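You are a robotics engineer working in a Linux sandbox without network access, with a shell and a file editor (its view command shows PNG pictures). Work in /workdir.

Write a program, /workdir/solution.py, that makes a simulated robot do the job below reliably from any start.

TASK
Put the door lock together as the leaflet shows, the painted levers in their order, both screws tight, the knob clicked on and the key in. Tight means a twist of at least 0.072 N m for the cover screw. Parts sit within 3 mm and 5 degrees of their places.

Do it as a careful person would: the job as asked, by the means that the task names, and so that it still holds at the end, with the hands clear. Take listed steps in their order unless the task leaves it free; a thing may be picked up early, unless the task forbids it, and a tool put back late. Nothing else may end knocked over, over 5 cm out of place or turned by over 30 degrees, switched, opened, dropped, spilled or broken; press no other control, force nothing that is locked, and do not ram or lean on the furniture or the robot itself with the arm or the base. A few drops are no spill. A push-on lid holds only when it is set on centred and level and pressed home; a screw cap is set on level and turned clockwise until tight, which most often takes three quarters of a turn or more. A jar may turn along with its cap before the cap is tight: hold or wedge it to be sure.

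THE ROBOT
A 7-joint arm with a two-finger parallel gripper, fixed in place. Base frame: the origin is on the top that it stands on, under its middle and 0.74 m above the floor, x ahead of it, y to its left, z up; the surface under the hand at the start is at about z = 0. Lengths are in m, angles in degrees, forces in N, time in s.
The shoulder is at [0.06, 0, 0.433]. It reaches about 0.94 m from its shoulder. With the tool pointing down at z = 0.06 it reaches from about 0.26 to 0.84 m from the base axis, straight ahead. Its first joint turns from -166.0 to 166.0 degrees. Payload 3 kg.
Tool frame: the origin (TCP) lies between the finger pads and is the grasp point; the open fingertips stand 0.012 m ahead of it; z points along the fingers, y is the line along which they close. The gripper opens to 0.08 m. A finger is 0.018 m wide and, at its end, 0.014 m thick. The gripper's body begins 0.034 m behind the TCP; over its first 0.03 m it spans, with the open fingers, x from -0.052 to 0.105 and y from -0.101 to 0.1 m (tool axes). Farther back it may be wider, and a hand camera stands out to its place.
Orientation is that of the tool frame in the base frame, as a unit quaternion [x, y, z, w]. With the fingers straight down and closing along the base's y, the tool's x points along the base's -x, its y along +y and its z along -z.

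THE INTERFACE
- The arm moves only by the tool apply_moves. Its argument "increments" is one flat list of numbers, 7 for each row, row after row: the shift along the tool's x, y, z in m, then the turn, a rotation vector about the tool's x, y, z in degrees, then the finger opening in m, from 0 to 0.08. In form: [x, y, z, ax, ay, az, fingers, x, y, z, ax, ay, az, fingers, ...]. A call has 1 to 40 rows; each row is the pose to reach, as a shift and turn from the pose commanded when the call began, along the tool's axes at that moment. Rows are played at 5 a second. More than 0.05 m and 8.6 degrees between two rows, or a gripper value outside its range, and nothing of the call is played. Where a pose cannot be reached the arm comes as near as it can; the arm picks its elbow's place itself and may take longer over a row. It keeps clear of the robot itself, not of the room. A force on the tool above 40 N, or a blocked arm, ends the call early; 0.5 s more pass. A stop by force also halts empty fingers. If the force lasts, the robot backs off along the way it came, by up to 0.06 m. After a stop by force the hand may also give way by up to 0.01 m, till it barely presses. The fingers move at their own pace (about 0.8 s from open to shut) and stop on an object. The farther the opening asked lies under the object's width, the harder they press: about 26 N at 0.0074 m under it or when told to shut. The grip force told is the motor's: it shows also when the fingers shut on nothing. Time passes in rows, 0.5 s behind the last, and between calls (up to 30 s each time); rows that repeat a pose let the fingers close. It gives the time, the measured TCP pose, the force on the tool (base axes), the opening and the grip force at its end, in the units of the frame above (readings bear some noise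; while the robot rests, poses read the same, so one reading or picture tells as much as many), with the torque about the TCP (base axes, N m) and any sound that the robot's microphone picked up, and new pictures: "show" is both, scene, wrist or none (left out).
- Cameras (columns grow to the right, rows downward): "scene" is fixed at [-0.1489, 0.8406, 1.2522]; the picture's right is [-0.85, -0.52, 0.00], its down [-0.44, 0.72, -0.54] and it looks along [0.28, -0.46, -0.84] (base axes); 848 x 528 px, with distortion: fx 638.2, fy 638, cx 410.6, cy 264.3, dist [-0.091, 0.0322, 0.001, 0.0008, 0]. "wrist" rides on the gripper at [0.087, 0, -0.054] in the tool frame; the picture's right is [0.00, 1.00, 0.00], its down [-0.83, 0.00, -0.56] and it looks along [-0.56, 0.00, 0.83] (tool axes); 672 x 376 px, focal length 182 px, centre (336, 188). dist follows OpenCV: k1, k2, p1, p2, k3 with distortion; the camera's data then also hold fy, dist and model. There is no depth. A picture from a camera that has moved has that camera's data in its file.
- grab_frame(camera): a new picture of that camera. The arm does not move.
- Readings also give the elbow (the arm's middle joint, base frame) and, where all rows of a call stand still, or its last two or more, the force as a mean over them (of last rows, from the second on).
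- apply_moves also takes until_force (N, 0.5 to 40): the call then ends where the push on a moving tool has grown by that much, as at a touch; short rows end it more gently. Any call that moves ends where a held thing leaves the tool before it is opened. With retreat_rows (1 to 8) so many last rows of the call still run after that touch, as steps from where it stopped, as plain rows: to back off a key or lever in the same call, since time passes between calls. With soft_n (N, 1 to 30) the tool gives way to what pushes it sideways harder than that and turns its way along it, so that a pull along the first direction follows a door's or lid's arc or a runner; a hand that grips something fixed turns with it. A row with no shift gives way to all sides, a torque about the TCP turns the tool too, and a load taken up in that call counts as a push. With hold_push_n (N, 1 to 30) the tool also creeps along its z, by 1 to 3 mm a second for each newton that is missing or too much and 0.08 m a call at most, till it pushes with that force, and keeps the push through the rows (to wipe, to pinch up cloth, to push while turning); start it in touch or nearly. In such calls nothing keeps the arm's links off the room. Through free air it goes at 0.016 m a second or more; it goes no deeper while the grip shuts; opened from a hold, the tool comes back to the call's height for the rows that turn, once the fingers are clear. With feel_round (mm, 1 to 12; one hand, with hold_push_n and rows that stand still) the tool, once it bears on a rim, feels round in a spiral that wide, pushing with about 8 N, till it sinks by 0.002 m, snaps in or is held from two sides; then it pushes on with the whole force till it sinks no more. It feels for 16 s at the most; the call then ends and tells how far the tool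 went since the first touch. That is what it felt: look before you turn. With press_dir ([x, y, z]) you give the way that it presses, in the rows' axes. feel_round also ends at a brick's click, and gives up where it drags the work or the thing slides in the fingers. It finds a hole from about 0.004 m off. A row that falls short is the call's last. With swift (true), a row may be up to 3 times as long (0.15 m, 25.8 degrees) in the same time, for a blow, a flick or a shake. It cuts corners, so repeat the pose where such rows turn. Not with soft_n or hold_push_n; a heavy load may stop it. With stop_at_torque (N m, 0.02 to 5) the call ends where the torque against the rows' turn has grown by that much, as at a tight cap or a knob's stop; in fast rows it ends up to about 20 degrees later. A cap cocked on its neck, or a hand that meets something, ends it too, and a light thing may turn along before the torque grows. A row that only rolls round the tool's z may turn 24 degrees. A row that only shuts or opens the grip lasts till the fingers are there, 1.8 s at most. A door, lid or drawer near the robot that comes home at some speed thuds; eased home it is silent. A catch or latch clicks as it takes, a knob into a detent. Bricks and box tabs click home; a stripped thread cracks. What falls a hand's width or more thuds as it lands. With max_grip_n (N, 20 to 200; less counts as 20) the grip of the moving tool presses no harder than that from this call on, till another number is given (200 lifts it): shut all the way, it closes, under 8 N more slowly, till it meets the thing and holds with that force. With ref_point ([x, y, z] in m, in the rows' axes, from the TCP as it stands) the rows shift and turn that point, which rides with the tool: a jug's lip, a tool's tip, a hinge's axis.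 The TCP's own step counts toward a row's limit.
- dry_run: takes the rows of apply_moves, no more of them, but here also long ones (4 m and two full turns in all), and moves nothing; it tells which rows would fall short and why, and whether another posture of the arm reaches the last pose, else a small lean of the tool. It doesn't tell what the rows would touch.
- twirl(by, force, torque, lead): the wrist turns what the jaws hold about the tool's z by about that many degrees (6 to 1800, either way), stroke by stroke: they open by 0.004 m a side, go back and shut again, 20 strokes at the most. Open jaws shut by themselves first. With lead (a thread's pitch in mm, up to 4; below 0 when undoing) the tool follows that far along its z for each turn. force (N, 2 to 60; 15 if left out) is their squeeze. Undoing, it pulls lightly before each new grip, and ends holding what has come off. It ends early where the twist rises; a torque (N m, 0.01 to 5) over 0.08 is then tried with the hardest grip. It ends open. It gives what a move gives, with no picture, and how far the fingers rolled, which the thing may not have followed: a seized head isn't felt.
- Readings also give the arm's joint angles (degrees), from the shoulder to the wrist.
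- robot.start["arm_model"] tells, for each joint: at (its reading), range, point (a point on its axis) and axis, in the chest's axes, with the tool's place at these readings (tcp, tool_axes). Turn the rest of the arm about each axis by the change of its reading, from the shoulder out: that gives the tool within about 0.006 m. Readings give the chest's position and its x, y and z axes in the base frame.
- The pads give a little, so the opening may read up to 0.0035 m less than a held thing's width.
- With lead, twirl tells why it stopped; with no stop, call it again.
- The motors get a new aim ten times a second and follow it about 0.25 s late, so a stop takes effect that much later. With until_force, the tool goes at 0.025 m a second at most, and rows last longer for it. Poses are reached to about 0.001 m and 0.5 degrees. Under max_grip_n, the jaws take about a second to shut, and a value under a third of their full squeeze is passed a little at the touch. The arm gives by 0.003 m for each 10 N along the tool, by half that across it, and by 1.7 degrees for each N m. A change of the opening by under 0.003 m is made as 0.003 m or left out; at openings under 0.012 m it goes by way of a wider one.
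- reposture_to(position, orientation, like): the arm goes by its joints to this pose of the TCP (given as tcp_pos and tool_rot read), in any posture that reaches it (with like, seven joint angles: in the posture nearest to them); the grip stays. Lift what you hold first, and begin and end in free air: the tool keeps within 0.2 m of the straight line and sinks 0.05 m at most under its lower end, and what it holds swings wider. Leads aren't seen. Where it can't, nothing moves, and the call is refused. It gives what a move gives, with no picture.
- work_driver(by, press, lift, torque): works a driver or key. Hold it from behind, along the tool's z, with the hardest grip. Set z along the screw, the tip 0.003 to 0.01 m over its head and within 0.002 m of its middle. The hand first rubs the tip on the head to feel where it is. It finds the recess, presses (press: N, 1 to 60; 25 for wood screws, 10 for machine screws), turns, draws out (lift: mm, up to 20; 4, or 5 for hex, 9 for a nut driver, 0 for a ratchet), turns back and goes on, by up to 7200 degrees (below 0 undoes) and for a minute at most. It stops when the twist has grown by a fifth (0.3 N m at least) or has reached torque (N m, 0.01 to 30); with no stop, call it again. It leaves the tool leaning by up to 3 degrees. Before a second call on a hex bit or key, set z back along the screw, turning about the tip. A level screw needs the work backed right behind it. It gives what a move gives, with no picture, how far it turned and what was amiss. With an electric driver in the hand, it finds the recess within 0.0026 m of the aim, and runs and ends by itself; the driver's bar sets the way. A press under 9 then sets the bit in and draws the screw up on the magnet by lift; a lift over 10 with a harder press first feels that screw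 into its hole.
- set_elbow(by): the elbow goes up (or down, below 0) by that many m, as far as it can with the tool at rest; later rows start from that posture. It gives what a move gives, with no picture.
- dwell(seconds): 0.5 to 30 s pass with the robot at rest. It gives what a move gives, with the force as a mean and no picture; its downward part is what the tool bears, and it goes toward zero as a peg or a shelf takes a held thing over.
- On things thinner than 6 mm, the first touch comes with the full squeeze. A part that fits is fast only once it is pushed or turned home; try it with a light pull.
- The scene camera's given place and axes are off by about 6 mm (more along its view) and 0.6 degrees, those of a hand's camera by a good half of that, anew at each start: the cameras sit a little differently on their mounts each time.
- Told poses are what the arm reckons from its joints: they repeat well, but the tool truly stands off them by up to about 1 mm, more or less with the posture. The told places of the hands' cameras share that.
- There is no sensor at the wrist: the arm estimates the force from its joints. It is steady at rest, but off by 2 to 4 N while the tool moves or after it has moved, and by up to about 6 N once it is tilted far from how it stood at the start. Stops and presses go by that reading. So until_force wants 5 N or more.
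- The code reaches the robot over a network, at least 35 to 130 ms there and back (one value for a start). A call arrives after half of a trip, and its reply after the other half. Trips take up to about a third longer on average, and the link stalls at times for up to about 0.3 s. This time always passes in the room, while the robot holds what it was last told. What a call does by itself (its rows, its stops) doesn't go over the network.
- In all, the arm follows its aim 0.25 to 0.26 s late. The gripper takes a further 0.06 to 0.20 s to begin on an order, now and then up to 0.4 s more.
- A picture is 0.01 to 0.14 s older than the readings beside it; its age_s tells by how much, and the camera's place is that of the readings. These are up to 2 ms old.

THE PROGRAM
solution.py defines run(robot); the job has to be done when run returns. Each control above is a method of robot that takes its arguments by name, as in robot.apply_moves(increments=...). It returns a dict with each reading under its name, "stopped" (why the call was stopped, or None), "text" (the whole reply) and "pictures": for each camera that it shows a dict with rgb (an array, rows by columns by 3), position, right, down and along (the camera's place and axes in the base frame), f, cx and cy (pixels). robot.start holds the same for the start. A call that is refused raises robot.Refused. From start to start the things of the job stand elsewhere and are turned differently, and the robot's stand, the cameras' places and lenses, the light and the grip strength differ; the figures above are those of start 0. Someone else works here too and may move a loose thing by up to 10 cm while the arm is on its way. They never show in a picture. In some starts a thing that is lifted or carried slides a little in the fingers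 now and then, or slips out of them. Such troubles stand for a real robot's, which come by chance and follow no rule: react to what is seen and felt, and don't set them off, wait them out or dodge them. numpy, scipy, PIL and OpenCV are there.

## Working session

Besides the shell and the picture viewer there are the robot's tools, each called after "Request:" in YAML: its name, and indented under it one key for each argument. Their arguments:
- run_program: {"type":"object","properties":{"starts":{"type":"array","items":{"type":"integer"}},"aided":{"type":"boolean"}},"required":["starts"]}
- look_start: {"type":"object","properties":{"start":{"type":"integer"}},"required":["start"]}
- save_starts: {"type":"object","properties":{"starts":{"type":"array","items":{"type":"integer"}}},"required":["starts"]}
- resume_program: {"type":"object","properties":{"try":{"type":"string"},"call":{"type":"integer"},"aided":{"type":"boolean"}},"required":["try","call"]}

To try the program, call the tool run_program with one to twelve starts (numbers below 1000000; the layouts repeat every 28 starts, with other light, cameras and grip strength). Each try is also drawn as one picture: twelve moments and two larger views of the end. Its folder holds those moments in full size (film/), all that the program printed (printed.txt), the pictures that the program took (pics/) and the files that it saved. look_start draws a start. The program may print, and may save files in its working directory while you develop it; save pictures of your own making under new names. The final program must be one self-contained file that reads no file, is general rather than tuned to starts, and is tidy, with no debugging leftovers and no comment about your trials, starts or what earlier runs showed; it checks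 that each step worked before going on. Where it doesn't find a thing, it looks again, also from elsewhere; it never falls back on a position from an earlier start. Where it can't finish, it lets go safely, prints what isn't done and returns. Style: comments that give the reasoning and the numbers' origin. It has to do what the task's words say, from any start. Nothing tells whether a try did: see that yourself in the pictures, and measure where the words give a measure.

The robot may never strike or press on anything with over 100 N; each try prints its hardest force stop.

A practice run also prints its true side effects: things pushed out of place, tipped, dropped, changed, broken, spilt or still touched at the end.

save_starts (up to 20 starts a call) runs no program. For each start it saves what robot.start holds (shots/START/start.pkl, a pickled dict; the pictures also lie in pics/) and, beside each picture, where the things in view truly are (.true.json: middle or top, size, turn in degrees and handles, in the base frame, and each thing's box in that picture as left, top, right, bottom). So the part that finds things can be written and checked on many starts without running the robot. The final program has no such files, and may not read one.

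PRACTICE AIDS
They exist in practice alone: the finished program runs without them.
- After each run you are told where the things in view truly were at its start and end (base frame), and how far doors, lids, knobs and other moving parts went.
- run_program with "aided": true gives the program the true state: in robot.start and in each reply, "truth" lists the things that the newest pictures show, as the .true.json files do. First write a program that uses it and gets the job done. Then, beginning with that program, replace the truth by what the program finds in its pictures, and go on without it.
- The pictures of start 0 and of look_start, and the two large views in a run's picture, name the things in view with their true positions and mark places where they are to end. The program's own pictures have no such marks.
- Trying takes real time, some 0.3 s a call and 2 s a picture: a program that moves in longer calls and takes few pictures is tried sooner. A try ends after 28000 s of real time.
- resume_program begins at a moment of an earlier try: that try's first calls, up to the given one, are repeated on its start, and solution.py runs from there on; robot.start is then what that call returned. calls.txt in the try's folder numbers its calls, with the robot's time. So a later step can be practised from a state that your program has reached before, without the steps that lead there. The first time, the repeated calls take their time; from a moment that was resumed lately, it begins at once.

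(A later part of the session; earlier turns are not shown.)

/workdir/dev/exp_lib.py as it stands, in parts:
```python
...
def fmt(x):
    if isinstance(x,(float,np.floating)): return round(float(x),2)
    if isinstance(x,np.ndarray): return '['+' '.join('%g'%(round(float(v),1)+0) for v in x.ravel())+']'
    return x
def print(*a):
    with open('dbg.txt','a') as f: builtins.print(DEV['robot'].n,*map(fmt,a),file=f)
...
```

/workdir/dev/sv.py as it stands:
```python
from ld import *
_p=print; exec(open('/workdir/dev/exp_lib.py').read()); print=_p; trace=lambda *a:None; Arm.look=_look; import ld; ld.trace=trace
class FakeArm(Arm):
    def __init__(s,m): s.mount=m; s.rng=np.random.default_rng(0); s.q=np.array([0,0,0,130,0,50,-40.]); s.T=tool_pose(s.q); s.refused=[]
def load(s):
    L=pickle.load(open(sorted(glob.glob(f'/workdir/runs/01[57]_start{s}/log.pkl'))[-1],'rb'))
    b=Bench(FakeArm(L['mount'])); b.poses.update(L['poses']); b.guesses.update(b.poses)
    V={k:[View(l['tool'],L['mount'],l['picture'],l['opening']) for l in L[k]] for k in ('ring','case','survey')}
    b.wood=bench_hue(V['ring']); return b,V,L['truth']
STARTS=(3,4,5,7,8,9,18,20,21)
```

Request:
run_program:
  starts: [0,1,7,17]
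  aided: true

```text
start 0: the program ran to its end; ended at 265 s after 183 calls; force stops 16, the hardest at 42 N; side effects: none; picture: runs/020_start0/film.png
truly, at the start (base frame, m): deadbolt middle [0.194, 0.565, 0.013], turned -89.0 degrees; red-painted lock lever middle [0.386, 0.518, 0.016], turned -88.0 degrees; blue-painted lock lever middle [0.229, 0.513, 0.016], turned -88.0 degrees; yellow-painted lock lever middle [0.436, 0.519, 0.016], turned -88.0 degrees; green-painted lock lever middle [0.333, 0.516, 0.016], turned -88.0 degrees; orange-painted lock lever middle [0.28, 0.514, 0.016], turned -88.0 degrees; latch bolt middle [0.299, 0.423, 0.015], turned 4.0 degrees; lock cover middle [0.207, -0.058, 0.007], turned -92.0 degrees; bolt keep middle [0.261, -0.216, 0.012], turned -63.0 degrees; follower middle [0.455, 0.104, 0.011], turned -54.0 degrees; latch spring middle [0.273, 0.652, 0.007], turned 92.0 degrees; snib middle [0.44, 0.154, 0.01], turned 84.0 degrees; square spindle middle [0.386, -0.099, 0.033], turned -102.0 degrees; door key middle [0.38, -0.144, 0.042], turned -102.0 degrees; knob rose middle [0.526, 0.519, 0.005], turned -154.0 degrees; cover screw middle [0.461, 0.208, 0.008], turned 157.0 degrees
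truly, at the end (base frame, m): deadbolt middle [0.194, 0.565, 0.013], turned -89.0 degrees; red-painted lock lever middle [0.386, 0.518, 0.016], turned -88.0 degrees; blue-painted lock lever middle [0.229, 0.513, 0.016], turned -88.0 degrees; yellow-painted lock lever middle [0.436, 0.519, 0.016], turned -88.0 degrees; green-painted lock lever middle [0.333, 0.516, 0.016], turned -88.0 degrees; orange-painted lock lever middle [0.28, 0.514, 0.016], turned -88.0 degrees; latch bolt middle [0.299, 0.423, 0.015], turned 4.0 degrees; lock cover middle [0.205, -0.063, 0.007], turned -93.0 degrees; bolt keep middle [0.261, -0.216, 0.012], turned -63.0 degrees; follower middle [0.455, 0.104, 0.011], turned -54.0 degrees; latch spring middle [0.273, 0.652, 0.007], turned 92.0 degrees; snib middle [0.44, 0.154, 0.01], turned 84.0 degrees; square spindle middle [0.386, -0.099, 0.033], turned -102.0 degrees; door key middle [0.38, -0.144, 0.042], turned -102.0 degrees; knob rose middle [0.526, 0.519, 0.005], turned -154.0 degrees; cover screw middle [0.461, 0.208, 0.008], turned 157.0 degrees

start 1: the program ran to its end; ended at 443 s after 283 calls; force stops 1, the hardest at 40 N; side effects: lock key is still touched; picture: runs/020_start1/film.png
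truly, at the start (base frame, m): deadbolt middle [0.454, 0.477, 0.019], turned 79.0 degrees; red-painted lock lever middle [0.369, 0.541, 0.017], turned -87.0 degrees; blue-painted lock lever middle [0.214, 0.542, 0.016], turned -90.0 degrees; yellow-painted lock lever middle [0.421, 0.542, 0.016], turned -90.0 degrees; green-painted lock lever middle [0.319, 0.542, 0.016], turned -90.0 degrees; orange-painted lock lever middle [0.266, 0.542, 0.016], turned -90.0 degrees; latch bolt middle [0.365, 0.479, 0.025], turned -111.0 degrees; lock cover middle [0.239, -0.049, 0.007], turned -98.0 degrees; bolt keep middle [0.338, -0.295, 0.012], turned 54.0 degrees; follower middle [0.134, 0.337, 0.011], turned -165.0 degrees; latch spring middle [0.122, 0.521, 0.007], turned -133.0 degrees; snib middle [0.45, 0.152, 0.01], turned -162.0 degrees; square spindle middle [0.401, -0.074, 0.033], turned -102.0 degrees; door key middle [0.396, -0.119, 0.042], turned -102.0 degrees; knob rose middle [0.304, 0.649, 0.005], turned 30.0 degrees; cover screw middle [0.443, 0.057, 0.008], turned -95.0 degrees
truly, at the end (base frame, m): deadbolt middle [0.454, 0.477, 0.019], turned 79.0 degrees; red-painted lock lever middle [0.369, 0.541, 0.017], turned -87.0 degrees; blue-painted lock lever middle [0.214, 0.542, 0.016], turned -90.0 degrees; yellow-painted lock lever middle [0.421, 0.542, 0.016], turned -90.0 degrees; green-painted lock lever middle [0.319, 0.542, 0.016], turned -90.0 degrees; orange-painted lock lever middle [0.266, 0.542, 0.016], turned -90.0 degrees; latch bolt middle [0.365, 0.479, 0.025], turned -111.0 degrees; lock cover middle [0.311, 0.185, 0.052], turned -89.0 degrees; bolt keep middle [0.315, 0.086, 0.036], turned -90.0 degrees; latch spring middle [0.122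, 0.521, 0.007], turned -133.0 degrees; square spindle middle [0.401, -0.074, 0.033], turned -102.0 degrees; door key middle [0.271, 0.179, 0.065], turned -91.0 degrees; knob rose middle [0.304, 0.649, 0.005], turned 30.0 degrees; oval door knob middle [0.397, 0.315, 0.024], turned -115.0 degrees; pin block middle [0.403, -0.063, 0.012], turned -102.0 degrees; ribbed board middle [0.32, 0.47, 0.008], turned -90.0 degrees

start 7: the program ran to its end; ended at 351 s after 202 calls; force stops 0; side effects: lock key is still touched; picture: runs/020_start7/film.png
truly, at the start (base frame, m): deadbolt middle [0.015, 0.31, 0.027], turned 27.0 degrees; red-painted lock lever middle [0.123, 0.362, 0.016], turned -48.0 degrees; blue-painted lock lever middle [0.008, 0.255, 0.016], turned -47.0 degrees; yellow-painted lock lever middle [0.16, 0.396, 0.016], turned -48.0 degrees; green-painted lock lever middle [0.085, 0.326, 0.016], turned -48.0 degrees; orange-painted lock lever middle [0.045, 0.291, 0.016], turned -48.0 degrees; latch bolt middle [0.254, 0.471, 0.009], turned -167.0 degrees; lock cover middle [0.463, -0.214, 0.007], turned -59.0 degrees; bolt keep middle [0.723, -0.243, 0.012], turned 54.0 degrees; follower middle [0.437, 0.169, 0.011], turned 83.0 degrees; latch spring middle [0.311, 0.353, 0.007], turned 99.0 degrees; snib middle [0.559, 0.048, 0.01], turned -115.0 degrees; square spindle middle [0.564, -0.116, 0.033], turned -39.0 degrees; door key middle [0.601, -0.141, 0.042], turned -39.0 degrees; knob rose middle [0.222, 0.036, 0.005], turned -27.0 degrees; oval door knob middle [0.325, 0.196, 0.024], turned -109.0 degrees
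truly, at the end (base frame, m): deadbolt middle [0.015, 0.31, 0.027], turned 27.0 degrees; red-painted lock lever middle [0.123, 0.362, 0.016], turned -48.0 degrees; blue-painted lock lever middle [0.008, 0.255, 0.016], turned -47.0 degrees; yellow-painted lock lever middle [0.16, 0.396, 0.016], turned -48.0 degrees; green-painted lock lever middle [0.085, 0.326, 0.016], turned -48.0 degrees; orange-painted lock lever middle [0.045, 0.291, 0.016], turned -48.0 degrees; latch bolt middle [0.254, 0.471, 0.009], turned -167.0 degrees; lock cover middle [0.373, 0.069, 0.052], turned -46.0 degrees; bolt keep middle [0.445, 0.0, 0.036], turned -45.0 degrees; latch spring middle [0.311, 0.353, 0.007], turned 99.0 degrees; snib middle [0.559, 0.048, 0.01], turned -115.0 degrees; square spindle middle [0.564, -0.116, 0.033], turned -39.0 degrees; door key middle [0.346, 0.034, 0.087], turned -45.0 degrees; knob rose middle [0.222, 0.036, 0.005], turned -27.0 degrees; cover screw middle [0.435, -0.07, 0.008], turned 107.0 degrees; oval door knob middle [0.325, 0.196, 0.024], turned -109.0 degrees

start 17: the program ran to its end; ended at 530 s after 321 calls; force stops 1, the hardest at 40 N; side effects: spindle is still touched; picture: runs/020_start17/film.png
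truly, at the start (base frame, m): deadbolt middle [0.186, 0.561, 0.022], turned -122.0 degrees; red-painted lock lever middle [0.371, 0.542, 0.016], turned -90.0 degrees; blue-painted lock lever middle [0.216, 0.543, 0.016], turned -91.0 degrees; yellow-painted lock lever middle [0.422, 0.542, 0.016], turned -90.0 degrees; green-painted lock lever middle [0.319, 0.542, 0.016], turned -91.0 degrees; orange-painted lock lever middle [0.266, 0.542, 0.016], turned -90.0 degrees; latch bolt middle [0.303, 0.586, 0.021], turned 104.0 degrees; lock cover middle [0.254, -0.105, 0.007], turned -96.0 degrees; bolt keep middle [0.21, -0.251, 0.012], turned -65.0 degrees; follower middle [0.476, 0.568, 0.011], turned 172.0 degrees; latch spring middle [0.232, 0.309, 0.007], turned 37.0 degrees; snib middle [0.455, 0.264, 0.01], turned -146.0 degrees; square spindle middle [0.372, -0.083, 0.033], turned -93.0 degrees; door key middle [0.373, -0.128, 0.042], turned -93.0 degrees; knob rose middle [0.127, 0.305, 0.005], turned 145.0 degrees; cover screw middle [0.365, -0.21, 0.008], turned -36.0 degrees
truly, at the end (base frame, m): deadbolt middle [0.186, 0.561, 0.022], turned -122.0 degrees; red-painted lock lever middle [0.371, 0.542, 0.016], turned -90.0 degrees; blue-painted lock lever middle [0.216, 0.543, 0.016], turned -91.0 degrees; yellow-painted lock lever middle [0.422, 0.542, 0.016], turned -90.0 degrees; green-painted lock lever middle [0.319, 0.542, 0.016], turned -91.0 degrees; orange-painted lock lever middle [0.266, 0.542, 0.016], turned -90.0 degrees; latch bolt middle [0.303, 0.586, 0.021], turned 104.0 degrees; lock cover middle [0.315, 0.186, 0.052], turned -90.0 degrees; bolt keep middle [0.567, -0.376, 0.012], turned 178.0 degrees; follower middle [0.336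, 0.171, 0.036], turned -90.0 degrees; latch spring middle [0.232, 0.309, 0.007], turned 37.0 degrees; snib middle [0.455, 0.264, 0.01], turned -146.0 degrees; square spindle middle [0.331, 0.172, 0.096], turned -89.0 degrees; door key middle [0.272, 0.18, 0.062], turned -90.0 degrees; knob rose middle [0.127, 0.305, 0.005], turned 145.0 degrees; cover screw middle [0.269, -0.011, 0.008], turned -139.0 degrees
truly, parts that move: way bar (green end pushed in: it drives in; red: o slides from -5 (shut) to 5 (open) mm: 5 at the start, 5 to 5 on the way, 5 at the end; electric cross screwdriver shaft turns from 0 (shut) to 360 (open) degrees: 0 at the start, 0 to 0 on the way, 0 at the end
```

```bash
cd /workdir/runs; cat 020_start0/dbg.txt | cut -c1-150; cd ../dev; python3 sm.py 020 1 7 17; awk '{s+=$2} END{print s/NR, NR}' ../runs/020_start7/trace.txt
```

```text
11 inspect cover 4 1.16 vs [0.1 0.3 -0.7 -0.1 0]
21 drag 0 8 8 0 | hanged by as much  14.7 [2.2 0.1 0.1] | stopped in row 6:  [1.7 -1.3 -0.7] [0.1 -3.3 0.2] [-1 -1 0]
28 drag 0 8 2 0 | hanged by as much  14.6 [-0.7 -0.6 -0.3] | stopped in row 8:  [-1 -1.2 -0.1] [-0.1 -3.2 0.2] [0 0 0]
35 drag 0 4 8 0 | hanged by as much  14.8 [0.4 -1 1.8] | stopped in row 7:  [1.1 -0.9 -0.8] [-0.1 -7.9 0.6] [0 0 0]
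42 drag 0 4 2 0 | hanged by as much  14.8 [0.7 0.1 0.8] | stopped in row 8:  [0.7 0 0.6] [0.1 -3.7 0.1] [0 -1 0]
49 drag 14 8 8 0 | hanged by as much  14.7 [1.4 -2.8 1.4] | stopped in row 6:  [2.4 0.1 3.3] [0.3 -3.2 0.2] [0 0 0]
56 drag 14 8 2 0 | hanged by as much  14.7 [2 0.8 0.8] | stopped in row 14: [0.6 0 1.2] [-0.1 -16.1 0.1] [0 -2 0]
63 drag 14 4 4 0 | hanged by as much  14.6 [2 -0.5 1.4] | stopped in row 8:  [1.4 -0.2 0.2] [-0.4 9.9 0.5] [0 0 0]
70 drag 14 0 4 1 | hanged by as much  14.9 [0 0.9 0.1] | stopped in row 9:  [1.8 -1.6 0.6] [-0.3 11.4 -0.2] [0 1 0]
77 drag 14 0 4 2.5 | hanged by as much  14.9 [0.5 -1.3 -0.2] | stopped in row 7:  [0.4 0 -0.6] [-0.1 2.8 0] [0 0 0]
84 drag 0 0 4 1 | hanged by as much  14.8 [0.5 -0.8 2.3] | None [2.7 -2.1 5.4] [0.5 25.4 0.1] [-1 1 0]
91 drag 0 0 4 2.5 | hanged by as much  14.9 [1.3 -0.5 1.6] | stopped in row 7:  [2.3 -0.2 -0.3] [1 -3 0.5] [0 -1 0]
98 drag 5 8 4 0 | hanged by as much  14.9 [0.7 0.1 2.1] | stopped in row 7:  [1.3 -0.2 0.1] [0.1 -2.2 -0.1] [0 0 0]
105 drag 30 8 8 0 | hanged by as much  14.6 [2.4 -0.2 0.8] | stopped in row 6:  [0.5 -0.7 0.7] [0.8 -2.2 0.2] [0 0 0]
112 drag 14 12 4 0 | hanged by as much  14.7 [2.4 0.1 0.5] | stopped in row 7:  [2.2 0 1.4] [-0.1 -2.2 0.1] [0 -1 0]
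119 drag 14 8 4 0 | hanged by as much  14.8 [0.8 -0.2 1] | stopped in row 11: [0.3 -1.2 1.3] [0.8 -17.2 0.8] [0 -2 0]
126 drag 14 8 4 0 | hanged by as much  14.9 [1.8 0.9 -0.3] | stopped in row 8:  [1.9 -0.6 0.7] [0.5 5.9 0] [0 1 0]
130 track still 0 0 0 [-0.4 -0.2 -0.3 -0.1 0 0.1]
131 track still 0 0 0 [-0.4 -0.2 -0.3 -0.1 0 0.1]
132 track still 0 0 0 [-0.4 -0.2 -0.3 -0.1 0 0.1]
133 track down2 0 0 -2 [-0.4 -0.3 -0.3 -0.1 0 -0.1]
134 track down2 0 0 -4 [-0.2 -0.3 -0.8 0.1 0 -0.1]
135 track down2 0 0 -6 [-0.1 0 -1.1 0.1 0 0.1]
136 track down2 0 0 -8 [0 -0.4 -0.6 -0.1 0 -0.1]
137 track down2 0 0 -10 [0 -0.2 -0.6 -0.1 0 0.1]
138 track down2 0 0 -12 [-0.4 0 -0.9 -0.1 0 0.1]
139 track x.3 0.3 0 -12 [-0.5 -0.1 -0.7 -0.1 0 0.1]
140 track x.3 0.6 0 -12 [-0.8 -0.1 -0.8 -0.1 0 0.1]
141 track x.3 0.9 0 -12 [0 -0.4 -0.5 -0.1 0 0.1]
142 track x.3 1.2 0 -12 [-0.3 -0.4 -0.4 -0.1 0 0.1]
143 track x.3 1.5 0 -12 [-0.6 -0.4 -0.5 -0.1 0 0.1]
144 track x.3 1.8 0 -12 [0.3 0 -0.5 -0.1 0 0.1]
145 track x.3 2.1 0 -12 [0.2 -0.9 -0.7 -0.1 0 -0.1]
146 track x.3 2.4 0 -12 [-0.4 -0.4 -0.7 -0.1 0 0.1]
147 track x.3 2.1 0 -12 [-0.1 -0.4 -0.7 -0.1 0 0.1]
148 track x.3 1.8 0 -12 [0.2 -0.4 -0.7 -0.1 0 0.1]
149 track x.3 1.5 0 -12 [0.5 -0.4 -0.7 -0.1 0 0.1]
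150 track x.3 1.2 0 -12 [0.1 -0.9 -0.6 -0.1 0 0.1]
151 track x.3 0.9 0 -12 [0 -0.3 -0.8 -0.1 0 0.1]
152 track x.3 0.6 0 -12 [0.3 -0.4 -0.8 -0.1 0 0.1]
153 track x.3 0.3 0 -12 [0.6 -0.4 -0.8 -0.1 0 0.1]
154 track x.3 0.0 0 -12 [0.3 -0.6 -0.6 -0.1 0 0.1]
155 track up 0 0 0 [0 -0.3 -0.4 -0.1 0 0.1]
156 track feel 0 0 -25 [0.2 -0.9 -0.7 -0.1 0 -0.1]
157 track up 0 0 0 [0.1 -0.3 -0.2 -0.1 0 -0.1]
158 track feel 0 0 -25 [0.3 -0.5 -0.5 -0.1 0 0.1]
159 track up 0 0 0 [0.2 -0.7 -0.6 -0.1 0 0.1]
160 track feel 0 0 -25 [0.1 -0.5 -0.8 0 0.1 0.1]
161 track up 0 0 0 [-0.2 -0.3 -0.2 -0.1 0 0.1]
162 track feel 0 0 -25 [0.3 -0.1 -0.7 -0.1 0 0.1]
163 track up 0 0 0 [-0.1 -0.7 -0.4 -0.1 0 0.1]
164 track feel 0 0 -25 [0.3 0 -0.4 -0.1 0 0.1]
165 track up 0 0 0 [-0.2 -0.4 -0.4 -0.1 0 0.1]
166 track plain 0 0 -25 [0.2 -0.3 -0.4 -0.1 0 0.1]
167 track up 0 0 0 [-0.1 -0.4 -0.6 -0.1 0 0.1]
168 track plain 0 0 -25 [0.1 -0.2 -0.4 -0.1 0 0.1]
169 track up 0 0 0 [0.2 -0.8 -1 -0.1 0 0.1]
170 track plain 0 0 -25 [0.5 -0.3 -0.7 -0.1 0 0.1]
171 track up 0 0 0 [-0.3 -0.6 -0.3 -0.1 0 0.1]
172 track plain 0 0 -25 [0.3 -0.3 -0.8 -0.1 0 0.1]
173 track down.5 0 0 -25.5 [0.2 -0.3 -0.4 -0.1 0 0.1]
174 track down.5 0 0 -26.0 [0.3 -0.4 -0.9 -0.1 0 0.1]
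175 track down.5 0 0 -26.5 [0.3 -0.3 -0.3 -0.1 0 0.1]
176 track down.5 0 0 -27.0 [0.2 -0.5 -0.9 -0.1 0 0.1]
177 track down.5 0 0 -27.5 [0.3 -0.4 -0.3 -0.1 0 0.1]
178 track down.5 0 0 -28.0 [0.3 -0.3 -0.9 -0.1 0 0.1]
179 track down4 0 0 -32 [0.4 -0.2 -0.4 0.1 0 0.1]
180 track down4 0 0 -36 [0.1 -0.5 -1 -0.1 0 0.1]
181 track down4 0 0 -40 [0.1 -0.4 -0.5 0 0.1 0.1]
182 track down4 0 0 -44 [0 -0.5 -0.4 -0.1 0 0.1]
183 track down4 0 0 -48 [0.3 -0.4 -0.5 -0.1 0 0.1]
== 1 layout 1
58 plan cover 31.65 0.0 0.0 [] None 
71 dragged cover [-50.4 0.6 0 -0.1 0 0.3] 40N
85 plan cover 28.06 0.0 0.0 [] None 
96 dragged cover [-0.6 -0.7 -0.4 0.1 -0.1 -0.1] None vs [3.1 -1 -1 -0.9 0]
125 peck cover (0, 0) 0.0 2.72 True vs [-0.3 -0.2 -0.6 -0.3 0.1]
131 peck cover (0.8, 0) 0.0 3.25 True vs [-0.3 0.1 -0.1 -0.1 0.2]
177 watch keep 0.55 0.8 [0.2 0 2.2 0 0.1 0] vs [-0.6 -0.6 -0.9 0.2 -0.9]
181 peck keep (0, 0) 1.0 5.14 True vs [0.1 0.1 -0.8 -0.1 -1.7]
188 check keep 0.79 1.26 [-2.4 0.2 -0.8 0.2 -0.1 0.2] vs [-0.5 -0.4 1.3 0.2 0.2]
239 watch key 0.51 0.68 [0 0 -1.7 0 -9 0] vs [3.4 -0.2 1.3 0.1 8.7]
242 watch key 0.71 0.71 [0 0 0 0 0 0] vs [3.2 -0.4 1.2 0 -8.9]
247 felt key 28.6 True vs [5.4 0.8 1.5 0.1 -14.5]
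248 watch key 0.54 0.7 [0 0 1.8 0 9.3 0] vs [3 -0.2 -0.7 0.2 -5.5]
251 watch key 0.65 0.65 [0 0.1 0.1 0 0 -0.1] vs [2.9 -0.3 -0.5 0 -5.4]
256 felt key 4.41 True vs [2.5 0.5 -0.8 0.9 -4.6]
257 watch key 0.62 0.62 [0 0 0 0 0 -0.1] vs [2.3 -0.2 -1 1.1 -4.6]
260 watch key 0.63 0.63 [0 0 0 0 0 0] vs [3.2 -0.3 0.1 1.1 -4.8]
265 felt key 4.58 True vs [2.6 0.2 -0.6 0.2 -3.9]
266 watch key 0.64 0.64 [0 0 -0.3 0 0.1 -0.1] vs [2.6 0 -0.6 1.2 -3.9]
269 watch key 0.62 0.62 [0 0 0.3 0 0 0] vs [3.1 -0.4 0 1.2 -3.9]
274 felt key 4.61 True vs [2.8 0.8 -0.7 1.1 -4]
275 watch key 0.57 0.57 [0 0 -0.3 0 0 -0.1] vs [2.6 -0.8 -0.4 1.2 -3.9]
278 watch key 0.65 0.65 [0 0 0.3 0 0 0] vs [2.9 -0.5 0 1.2 -3.9]
280 Traceback (most recent call last):
     2194, in late KeyboardInterrupt: watchdog
195 FITTED keep t=421 cpu=14 sim=284 mem=215
== 7 layout 7
29 peck follower (0, 0) 0.0 4.19 True vs [0.6 -0.7 1.5 -1.2 -0.5]
35 peck follower (0.8, 0) 0.0 0.99 True vs [1 0.1 1.4 -0.6 0.3]
77 peck cover (0, 0) 0.0 2.11 True vs [-0.6 0.6 -0.2 -0.2 0.4]
83 peck cover (0.8, 0) 0.0 1.08 True vs [-0.1 1.1 -0.5 0.3 -0.9]
90 check cover 0.8 0.99 [0.7 0.1 0.9 1.6 0 0.1] vs [-0.1 0.4 -0.5 -0.1 -0.4]
122 sight 0.68 [0.1 0 2.1 0 0 -0.2]
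131 check keep 0.83 0.84 [-1.3 0.4 -1 0.3 0 0.3] vs [0.2 0.6 1.8 0 0.3]
163 watch key 0.56 0.67 [0 0 -1.3 -0.1 -9.2 0] vs [2.5 2 1.6 -0.3 9.1]
165 peck key (0, 0) 0.0 28.7 True vs [2.2 1 0.9 0.2 -9]
168 felt key 27.73 True vs [3.2 2 0.9 -0.3 -10.9]
169 watch key 0.73 0.73 [0 0 -0.3 0 0 0] vs [3 2.4 1.6 -0.3 -10.9]
172 watch key 0.76 0.76 [0 0 -0.1 0 0 0] vs [3.1 3.2 0.8 0.2 -10.7]
177 felt key 27.69 True vs [3.1 2.4 0.8 0.1 -12.4]
178 watch key 0.66 0.66 [0 0 -0.1 0 0 0] vs [3.6 3.6 0.6 0 -12.4]
181 watch key 0.66 0.66 [0 0 0 0 0 0] vs [3.5 3.3 1.2 0.6 -12.9]
186 felt key 27.32 True vs [3.7 2.7 0.5 0.4 -13.7]
187 watch key 0.65 0.65 [0 0.1 0.1 0 0.1 -0.1] vs [3.5 3.4 0.7 0.4 -13.6]
190 watch key 0.63 0.63 [0 0 0.2 0 0.1 -0.1] vs [3 4.1 0.6 0 -13.4]
195 felt key 26.69 True vs [3.9 3 -0.2 0.8 -14.4]
196 watch key 0.61 0.61 [0 0 0 0 0 0.1] vs [4.5 4.2 0.3 0.7 -14.5]
199 watch key 0.58 0.58 [0 0 0 0 0 0] vs [4.6 3.8 0.6 0.7 -14.7]
201 Traceback (most recent call last):
     2194, in late KeyboardInterrupt: watchdog
131 FITTED keep t=274 cpu=7 sim=182 mem=215
== 17 layout 17
55 plan cover 28.41 0.0 0.0 ['keep'] None 
64 plan keep 14.73 30.8 44.8 [] False 
104 plan cover 17.62 0.0 0.0 [] None 
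113 dragged cover [0 -1 -0.3 0 0 0.1] 40N
136 cover: the part slipped out of the fingers.
202 keep: the part slipped out of the fingers.
218 standoff keep 0.05 vs [49.6 86.8 -0.6 -1.4 1]
218 keep: the keep is no longer where it was.
221 GAVE UP keep Traceback (most recent call last):
260 watch key 0.41 0.52 [0 0 -1.7 -0.1 -9.4 0] vs [3.5 1.1 1.4 -0.3 9.8]
263 watch key 0.73 0.73 [0 0 0 0 0 0] vs [3.5 0.4 0.9 0.1 -8.7]
268 felt key 28.69 True vs [4.5 0 1.6 -0.7 -10.4]
269 watch key 0.68 0.68 [0 -0.1 0 0 0 -0.2] vs [3.7 0.5 1.3 -0.5 -10.4]
272 watch key 0.67 0.77 [0 0 1.2 0.1 9.2 -0.1] vs [1.4 0.4 0.3 0 -1.1]
277 felt key 1.24 True vs [0.9 0.6 0.2 -0.1 0.3]
295 inspect spindle 3 0.83 vs [0.3 -0.2 -0.5 9.8 0]
305 standoff spindle 0.71 vs [0.5 0.1 -0.5 9.7 0]
318 Traceback (most recent call last):
     2194, in late KeyboardInterrupt: watchdog
284 FITTED key t=923 cpu=20 sim=474 mem=214
4.51194 201
```

```bash
cd /workdir/dev; sed -n '/FITTED keep/,$p' ../runs/020_start7/dbg.txt | head -14 | cut -c1-130; sed -n '/inspect spindle/,$p' ../runs/020_start17/dbg.txt | head -14 | cut -c1-130; sed -n '/^104/,/^230/p' ../runs/020_start17/dbg.txt | cut -c1-130 | grep -v '^ '; python3 lg.py 020 7:152-,152,155,161,163-,163,169-,169 17:295,307,315-,315
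```

```text
131 FITTED keep t=274 cpu=7 sim=182 mem=215
139 inspect key 3 0.97 vs [0.3 -0.5 0.2 0 0]
139 plan key 1.64 4.4 18.4 [] True [0 0 62 0 0 90]
146 standoff key 0.75 vs [0.1 0 0.2 0 0]
148 down key [-0.4 -0.9 -0.4 -0.1 0.1 -0.1] 0 False
150 shut key 4.8 4.4 36.5
150 held key 0.68 vs [-0.6 -0.4 0.2 0.2 0]
153 watch key 0.63 0.63 [0 -0.1 0.1 0 0 0] vs [0 -0.6 -0.1 0.2 0.1]
161 watch key 0.6 0.6 [0 0 0 0 0 0] vs [0 -0.3 -0.5 -0.3 0.3]
161 sight 0.81 [0.1 -0.1 0 0 0 0]
163 watch key 0.56 0.67 [0 0 -1.3 -0.1 -9.2 0] vs [2.5 2 1.6 -0.3 9.1]
163 sight 0.77 [0.2 -0.3 0.1 0 0 0]
165 peck key (0, 0) 0.0 28.7 True vs [2.2 1 0.9 0.2 -9]
168 felt key 27.73 True vs [3.2 2 0.9 -0.3 -10.9]
295 inspect spindle 3 0.83 vs [0.3 -0.2 -0.5 9.8 0]
295 plan spindle 10.2 8.0 22.0 [] True [-1 0 51.9 -23.5 0 -178.5]
305 standoff spindle 0.71 vs [0.5 0.1 -0.5 9.7 0]
307 down spindle [-0.1 -0.5 -0.1 0.3 -0.1 0] 0 False
309 shut spindle 7.0 8.0 44.4
309 held spindle 0.67 vs [1 -0.1 -0.5 -2.2 0]
312 watch spindle 0.66 0.66 [0 0 0 0 0 0] vs [-0.2 1 -0.1 -1.2 0]
318 watch spindle 0.69 0.69 [0 0.1 -0.1 0 0 0.1] vs [0.6 0.7 -0.9 -1.2 0.2]
318 Traceback (most recent call last):
  File "solution.py", line 2198, in run
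    try: f(DEV['robot'])
         ~^^^^^^^^^^^^^^
  File "solution.py", line 2256, in main
    j=restore(robot,s); EXP(j,s)
104 inspect cover 3 1.31 vs [0 1 -0.7 -0.4 0]
104 plan cover 17.62 0.0 0.0 [] None [196.5 21.1 111.9 0 0 -43.6]
112 touch cover [-0.3 0.3 0 -0.1 0.1 0] True
113 dragged cover [0 -1 -0.3 0 0 0.1] stopped in row 27: the force on the tool passed its limit at 40 N (the readings are from aft
124 inspect cover 4 1.24 vs [0.7 0.6 -0.6 -0.5 0]
124 plan cover 6.3 12.0 26.0 [] True [-29 -27 15.5 0 0 0]
129 standoff cover 0.86 vs [0.4 0.6 -0.6 -0.5 0]
131 down cover [-0.1 -0.3 -0.4 0 0.1 -0.2] 0 False
133 shut cover 13.8 12.0 45.0
133 held cover 0.87 vs [0.3 0.6 -0.6 -0.3 0.2]
136 cover: the part slipped out of the fingers.
145 inspect cover 3 1.28 vs [-0.1 0.2 -0.8 0.2 0]
145 plan cover 6.31 12.0 26.0 [] True [-29 -27 15.5 0 0 0]
152 standoff cover 0.88 vs [-0.3 0.4 -0.8 0.2 0]
154 down cover [-0.8 0.1 -0.5 0 0 0.1] 0 False
156 shut cover 13.8 12.0 44.7
156 held cover 0.89 vs [-0.2 0.4 -0.7 0.5 0.1]
159 watch cover 0.86 0.86 [0 0 0 0 0 0] vs [-0.1 0.6 -0.5 -0.5 0.2]
167 watch cover 0.86 0.86 [0 0 0.1 0 -0.1 0.1] vs [-0.4 0.5 -0.2 -0.2 0.1]
167 sight 0.72 [0.1 0.4 0.2 0 0 0.3]
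169 watch cover 0.86 0.86 [0 -0.1 -0.1 0 0 0] vs [0 0.7 -0.1 0.3 0.3]
169 sight 0.66 [0.1 0.2 0.3 0 0 0.3]
171 peck cover (0, 0) 0.0 0.69 True vs [0.2 -0.3 -0.6 0.4 0.3]
172 watch cover 0.84 0.84 [0 0.1 -0.1 -0.2 0 0.1] vs [0.6 1 -0.6 0.2 0.1]
178 check cover 0.84 0.68 [-0.6 0.1 0.2 0.2 0.1 0.1] vs [0.5 1.1 -0.6 0.4 0.2]
178 FITTED cover t=392 cpu=14 sim=279 mem=214
189 inspect keep 3 1.27 vs [0.2 0.5 0 -0.3 0]
189 plan keep 13.11 30.8 44.8 [] True [0 0 29 0 0 90]
195 standoff keep 0.86 vs [0.5 0.7 0 -0.3 0]
197 down keep [-0.9 -0.2 0.4 0 0 0.1] 0 False
199 shut keep 30.7 30.8 44.7
199 held keep 0.82 vs [0.2 0.4 -0.1 -0.4 0.1]
202 keep: the part slipped out of the fingers.
213 inspect keep 4 1.31 vs [0.7 0.8 -0.6 0 1]
213 plan keep 12.92 30.8 44.8 [] True [0 0 29 0 0 -90]
218 standoff keep 0.05 vs [49.6 86.8 -0.6 -1.4 1]
218 keep: the keep is no longer where it was.
221 GAVE UP keep Traceback (most recent call last):
<run_path>.Setback: no way on with the keep

232 inspect key 3 0.96 vs [0.3 0.1 -0.9 -0.2 0]
232 plan key 7.85 4.4 18.4 [] True [0 0 62 0 0 90]
239 standoff key 0.8 vs [0.9 0.7 -0.8 -0.1 0]
241 down key [0.4 -0.5 -0.4 0.1 -0.1 0.1] 0 False
243 shut key 4.8 4.4 44.8
243 held key 0.8 vs [0.5 0.7 -0.8 -0.1 0]
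246 watch key 0.64 0.64 [0 0.1 0 0 0 0.2] vs [0.9 0.6 -0.4 -0.3 0.1]
255 watch key 0.77 0.77 [0 0.1 -0.2 0 0 0.1] vs [0.2 1 -0.2 -0.2 0.3]
255 sight 0.86 [0 -0.1 0 0 0 -0.1]
257 watch key 0.71 0.71 [0 0 -0.1 0 0 0.1] vs [1 0.6 0.3 -0.2 0.3]
257 sight 0.85 [-0.1 0.1 0.2 0 0 -0.1]
259 peck key (0, 0) 0.0 0.75 True vs [0.6 0.5 -0.3 -0.2 0.5]
260 watch key 0.41 0.52 [0 0 -1.7 -0.1 -9.4 0] vs [3.5 1.1 1.4 -0.3 9.8]
263 watch key 0.73 0.73 [0 0 0 0 0 0] vs [3.5 0.4 0.9 0.1 -8.7]
263 sight 0.85 [0 -0.1 0.1 0 0 0]
265 peck key (0.8, 0) 0.0 28.78 True vs [3 0 1.8 -0.2 -8.6]
268 felt key 28.69 True vs [4.5 0 1.6 -0.7 -10.4]
269 watch key 0.68 0.68 [0 -0.1 0 0 0 -0.2] vs [3.7 0.5 1.3 -0.5 -10.4]
272 watch key 0.67 0.77 [0 0 1.2 0.1 9.2 -0.1] vs [1.4 0.4 0.3 0 -1.1]
272 sight 0.82 [-0.1 -0.2 0.1 0 0 0]
274 peck key (-0.8, 0) 0.0 3.83 True vs [1.4 0.3 0.8 -0.1 -0.8]
277 felt key 1.24 True vs [0.9 0.6 0.2 -0.1 0.3]
278 watch key 0.48 0.48 [0 0 0 0 0 0] vs [1.3 1.4 -0.1 -0.1 0.2]
284 check key 0.76 0.42 [-0.5 -0.7 0 0 -0.1 -0.1] vs [0.3 1.2 -1 -0.1 -0.9]
284 FITTED key t=923 cpu=20 sim=474 mem=214
295 inspect spindle 3 0.83 vs [0.3 -0.2 -0.5 9.8 0]
295 plan spindle 10.2 8.0 22.0 [] True [-1 0 51.9 -23.5 0 -178.5]
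305 standoff spindle 0.71 vs [0.5 0.1 -0.5 9.7 0]
307 down spindle [-0.1 -0.5 -0.1 0.3 -0.1 0] 0 False
309 shut spindle 7.0 8.0 44.4
309 held spindle 0.67 vs [1 -0.1 -0.5 -2.2 0]
312 watch spindle 0.66 0.66 [0 0 0 0 0 0] vs [-0.2 1 -0.1 -1.2 0]
318 watch spindle 0.69 0.69 [0 0.1 -0.1 0 0 0.1] vs [0.6 0.7 -0.9 -1.2 0.2]
318 Traceback (most recent call last):
KeyboardInterrupt: watchdog
```

View /workdir/v/a.png

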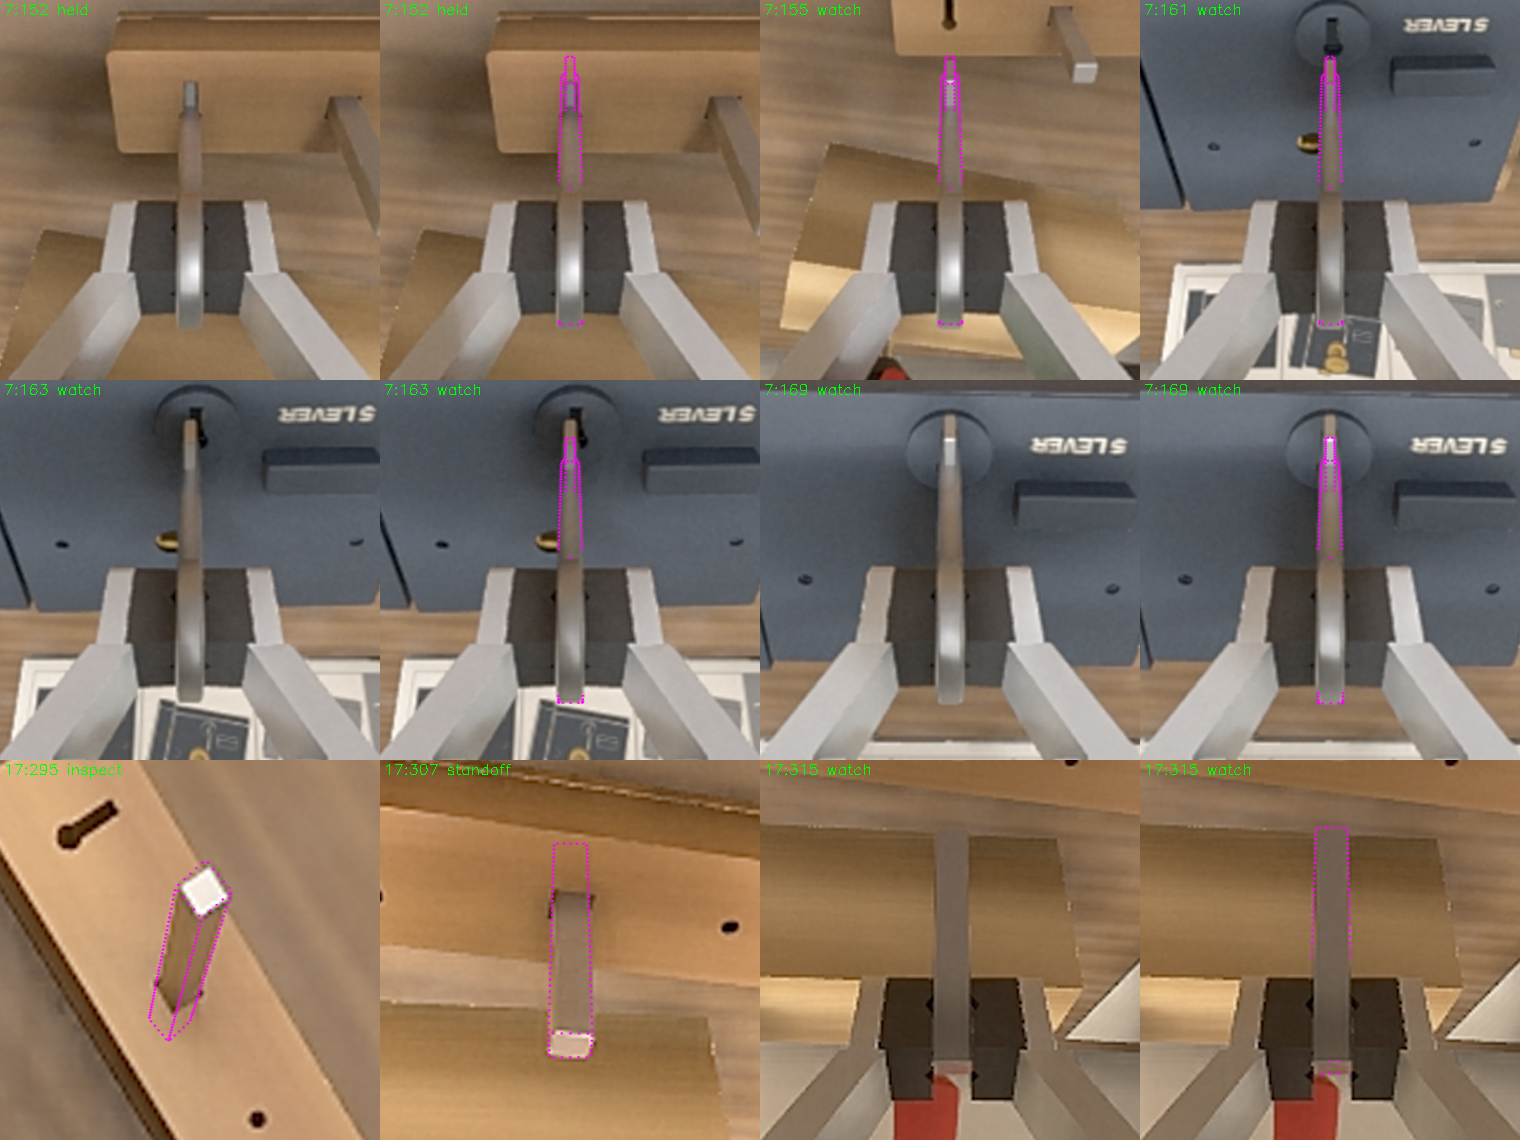

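```bash
cd /workdir/dev; cat > t.py <<'E'
from lg import *
import re
D=[]
for d in sorted(glob.glob('/workdir/runs/0[12][890]_start*')):
    if not os.path.exists(d+'/dbg.txt'): continue
    prev=None; pw=None
    for l in open(d+'/dbg.txt'):
        w=l.split()
        if len(w)<3: continue
        if w[1]=='sight':
            s=np.array(re.search(r'\[(.*?)\]',l).group(1).split(),float)
            if prev is not None and float(w[2])>.4: D.append(s-prev)
            prev=s
        if w[1]=='plan': prev=None; pw=None
        if w[1] in('watch','held'):
            g=re.findall(r'\[(.*?)\]',l); v=np.array(g[-1].split(),float); m=np.array(g[0].split(),float) if w[1]=='watch' else np.zeros(6)
            if pw is not None and len(v)==len(pw)>0 and abs(v[:3]).max()<30 and abs(pw[:3]).max()<30 and (abs(m[:3]).max()>1.1 or abs(m[3:]).max()>1.5 or abs(v[2]-pw[2])>1.6 or abs(v[4]-pw[4])>1.5) and 'key' not in l and m[2]>-1: print(d[-11:],last,l.strip(),'was',fmt(pw))
            pw=v
        last=w[1]
D=np.array(D); print(len(D),D.std(0))
E
python3 t.py | cut -c1-170
```

```text
/018_start1 watch 186 watch follower 0.64 0.64 [-0.3 0 0 0 0.1 -0.4] vs [3.3 -0.2 1.3 -1.7 -1.8] was [3.2 -0.3 2.7 -1.9 5.1]
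/018_start1 felt 192 watch follower 0.55 0.68 [-5.7 0.1 2.6 0 3.5 0] vs [-3.2 -0.6 -1.5 -4.8 -1.1] was [3.3 -0.2 1.3 -1.7 -1.8]
/018_start1 held 641 watch snib 0.55 0.73 [-3 0.1 3.2 0.1 -0.6 0] vs [1.6 1.1 -2.4 -0.2 -0.5] was [-0.9 -0.3 -0.4 -0.2 0]
018_start10 watch 437 watch orange lever 0.7 0.7 [0.2 0.1 0 0 0 0] vs [0.4 -0.3 0.5 0 -1.8] was [0.5 -0.8 0.6 0.1 1.5]
018_start10 held 597 watch cover 0.52 0.52 [0 0 0 0 -0.1 0.3] vs [1.9 -0.2 7.6 -0.1 -14.8] was [0.7 0.7 -0.4 0.1 0.1]
018_start10 watch 602 watch cover 0.51 0.51 [-0.6 0 0 0 0 -0.2] vs [2 -0.2 6.1 0.2 -12.8] was [1.9 -0.2 7.6 -0.1 -14.8]
018_start10 sight 604 watch cover 0.68 0.68 [0.2 0 0 -0.2 0 0] vs [0.8 0.8 1.2 -0.2 -1.6] was [2 -0.2 6.1 0.2 -12.8]
018_start10 peck 607 watch cover 0.77 0.77 [-0.2 0.2 0 -0.3 -0.1 -0.2] vs [0.7 0.5 0.1 -0.3 0.2] was [0.8 0.8 1.2 -0.2 -1.6]
018_start12 watch 216 watch deadbolt 0.34 0.86 [0.1 0 2.5 0.2 -0.8 0.2] vs [-0.4 0.6 1.1 -0.3 -0.2] was [-0.3 1 0.9 -0.3 0.4]
018_start12 sight 218 watch deadbolt 0.86 0.86 [0.1 0.1 0 0 0.1 -0.1] vs [-0.2 0.8 0.6 -0.2 -1.9] was [-0.4 0.6 1.1 -0.3 -0.2]
018_start12 watch 327 watch blue lever 0.35 0.76 [2 0 3 0 1.6 -0.1] vs [-0.5 -0.1 0.4 0.2 -0.4] was [-0.7 0.7 0.4 0.1 1.4]
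018_start12 peck 419 watch yellow lever 0.42 0.71 [0.2 0 -0.5 0 3.2 0] vs [-0.4 0.1 0.9 0.1 0.2] was [-1 0.6 0 -0.4 -0.6]
018_start12 watch 422 watch yellow lever 0.39 0.67 [-1.1 -0.1 4.4 0 0.8 -0.2] vs [-0.9 -0.4 -0.9 0.3 -1.4] was [-0.4 0.1 0.9 0.1 0.2]
018_start12 peck 425 watch yellow lever 0.61 0.61 [0.1 -0.1 0 0 -0.3 0.1] vs [-0.3 -0.6 -0.7 -0.2 0.4] was [-0.9 -0.4 -0.9 0.3 -1.4]
018_start17 watch 388 watch yellow lever 0.53 0.8 [0.1 0 1.9 0.1 4.5 -0.4] vs [0.1 1.2 0.5 0.3 0.6] was [-0.3 0.6 0.3 0.1 1.3]
018_start17 held 499 watch orange lever 0.56 0.75 [-1 0 2.9 0 1.1 -0.1] vs [0.5 -0.4 0.1 -0.2 -1] was [-0.4 0.7 0.5 -0.3 0.1]
018_start17 peck 510 watch orange lever 0.73 0.73 [0 0 0 0 -0.4 -0.1] vs [-0.3 -0.3 -0.2 -0.1 0.8] was [0.6 0 -0.3 0.2 -0.8]
018_start17 held 570 watch spring 0.45 0.75 [-9 0 1.5 0 3.6 -0.1] vs [-4.9 -3.7 -6.4 0.8 0] was [1.5 0.9 -1.3 1.8 0]
/019_start0 watch 238 watch red lever 0.65 0.65 [0 0 0.1 0 -0.1 -0.2] vs [0.7 0 1.1 -0.1 -2.9] was [2 -0.3 0.8 -0.4 2.7]
/019_start0 watch 910 watch second screw 0.45 0.6 [0 0 4.3 0 0 0] vs [1.7 -1.2 1.9 0 0.2] was [0.9 -0.7 5.8 0 0.1]
019_start11 watch 277 watch blue lever 0.79 0.79 [0 0.1 0 0 0 0.1] vs [-1.3 1.4 -0.9 0.2 -1.9] was [-1.3 0.7 -0.6 0.3 1.8]
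019_start11 watch 405 watch orange lever 0.71 0.71 [0 -0.1 0.1 0 0 -0.1] vs [-1.3 1.5 0.3 0.2 -1.7] was [-1.6 1.3 1 -0.2 2.4]
019_start13 held 357 watch yellow lever 0.51 0.77 [0 -0.1 2.4 0 1.1 -0.3] vs [-0.7 0.5 -0.2 -0.2 -0.2] was [0 0.2 0.5 -0.5 0.3]
019_start19 watch 234 watch red lever 0.45 0.75 [0.1 -0.1 4 0 0.4 0] vs [-0.4 -0.3 -1.2 -0.1 -0.7] was [-0.4 0.6 0.2 0.2 0.3]
019_start19 watch 359 watch yellow lever 0.75 0.75 [0 0.1 0 0 -0.2 0.1] vs [-0.3 0.1 -0.7 -0.1 -1.6] was [-1 0.7 0.3 0.3 1.3]
019_start19 watch 517 watch spring 0.56 0.69 [0 0.1 2.8 0 3.1 0.4] vs [-0.3 -0.5 -0.5 -0.3 0] was [0.3 2.3 -0.6 -0.2 0]
019_start19 watch 850 watch keep 0.44 0.93 [0.2 -0.1 3 0.1 -0.1 0] vs [0.6 0.4 0.3 0 -1.8] was [0.1 0.8 -0.5 -0.3 0.1]
019_start19 watch 898 watch keep 0.78 0.78 [0 0 0 0 0.1 0] vs [0 0.5 -0.5 -0.1 -0.8] was [0.2 0.8 0.4 -0.2 1.7]
/019_start2 watch 192 watch deadbolt 0.76 0.76 [0 0.2 1.2 0 -0.1 0.1] vs [1.4 -1 2.1 -0.2 -1] was [-0.2 1.2 1.2 -0.3 0.2]
/019_start2 deadbolt: 350 watch deadbolt 0.52 0.89 [0 0.1 1.7 -0.2 -0.4 -0.2] vs [0.1 -0.3 0.4 -0.7 -0.5] was [-0.3 0.1 0.6 -0.5 -0.7]
/019_start2 watch 390 watch red lever 0.53 0.76 [0 -0.1 3.1 0.1 0.1 0.1] vs [0.5 -1.9 -0.3 -0.5 -0.9] was [0.8 -0.5 1.2 -0.5 1.3]
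/019_start2 watch 544 watch green lever 0.75 0.75 [0 -0.1 0.2 0 -0.3 -0.1] vs [0.3 -0.6 0 -0.1 -0.6] was [0.6 -0.7 1.2 -0.4 1.6]
/019_start2 watch 861 watch keep 0.85 0.85 [0 0 0.2 0 -0.1 0] vs [0 -0.8 -0.4 -0.9 -1.9] was [-0.4 -0.5 0.1 -0.3 1.9]
019_start22 watch 800 watch second screw 0.47 0.58 [0 0 1.2 0 0 0] vs [-0.4 1 -0.8 0 0.2] was [0.8 0.3 -0.3 0 0.5]
019_start22 peck 841 watch second screw 0.67 0.67 [0 0 -0.1 0 0 0] vs [-0.5 2.1 -0.7 0 -5] was [0.5 1.9 -1.1 0 -3]
019_start22 watch 914 watch second screw 0.47 0.7 [0 0 1.5 0 0 0] vs [-0.1 -0.4 -1.3 0 -1.1] was [-0.1 -1.2 0.7 0 -1.5]
019_start26 watch 260 watch blue lever 0.65 0.65 [0 0 0.1 0 0.1 0.1] vs [1.1 0.2 0.2 -0.1 -1.8] was [0.5 0 0.4 0.4 2.2]
019_start26 watch 341 watch green lever 0.64 0.64 [0 0 0.1 0 -0.1 0] vs [0.7 0.8 1.5 -0.1 -1.9] was [0.5 0.7 1.3 0.2 2.3]
019_start26 watch 379 watch orange lever 0.61 0.61 [0 0 0.1 0 -0.1 0] vs [0.4 -0.4 0.6 -0.1 -0.9] was [0.9 -0.4 0.6 0.1 1.5]
019_start26 watch 812 watch first screw 0.45 0.45 [0 0.1 0.1 0 0 0] vs [-1.1 -2.9 1 0 1.9] was [-0.4 -0.4 3 0 1.3]
/019_start5 watch 361 watch orange lever 0.42 0.42 [0 0 -0.1 0 -0.1 0.4] vs [-0.6 0.8 1.2 2.7 -1.8] was [-0.2 -0.9 0.4 2.5 1.9]
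/019_start5 watch 394 watch blue lever 0.53 0.81 [0.2 0.1 2.5 0 -0.6 0] vs [0.2 -0.9 -0.4 -0.2 0.8] was [0.4 0.8 1.1 0.6 0.2]
/019_start5 watch 473 watch blue lever 0.57 0.76 [0 0 2.4 0 -0.1 0] vs [-0.3 -1 0.5 0 -0.7] was [0.9 -0.3 -0.2 -0.1 0.2]
/019_start5 watch 747 watch latch bolt 0.5 0.82 [0 -0.1 2.3 0 -0.5 0.1] vs [-0.1 0.3 -0.3 -0.2 -0.5] was [1.1 0.7 0.7 0.3 0.1]
/019_start5 watch 896 watch cover 0.21 0.8 [0.1 -0.1 0.1 -0.3 -4.4 0] vs [-0.3 -0.3 -0.1 -0.2 -0.6] was [0.4 0.4 0.8 -0.4 0.4]
/019_start5 peck 945 watch first screw 0.6 0.6 [0 0 0 0 0 0] vs [1.4 0.2 -0.6 0 -2.7] was [1.6 1.1 0.6 0 0.3]
/019_start5 peck 951 watch first screw 0.47 0.47 [0 0 0 0 0 0] vs [1.7 0.3 0.4 0 0.3] was [1.9 0.3 0.4 0 -1.7]
/020_start1 watch 177 watch keep 0.55 0.8 [0.2 0 2.2 0 0.1 0] vs [-0.6 -0.6 -0.9 0.2 -0.9] was [-0.4 -0.3 -0.5 0 0.1]
287 [0.2 0.2 0.2 0.  0.  0.1]
```

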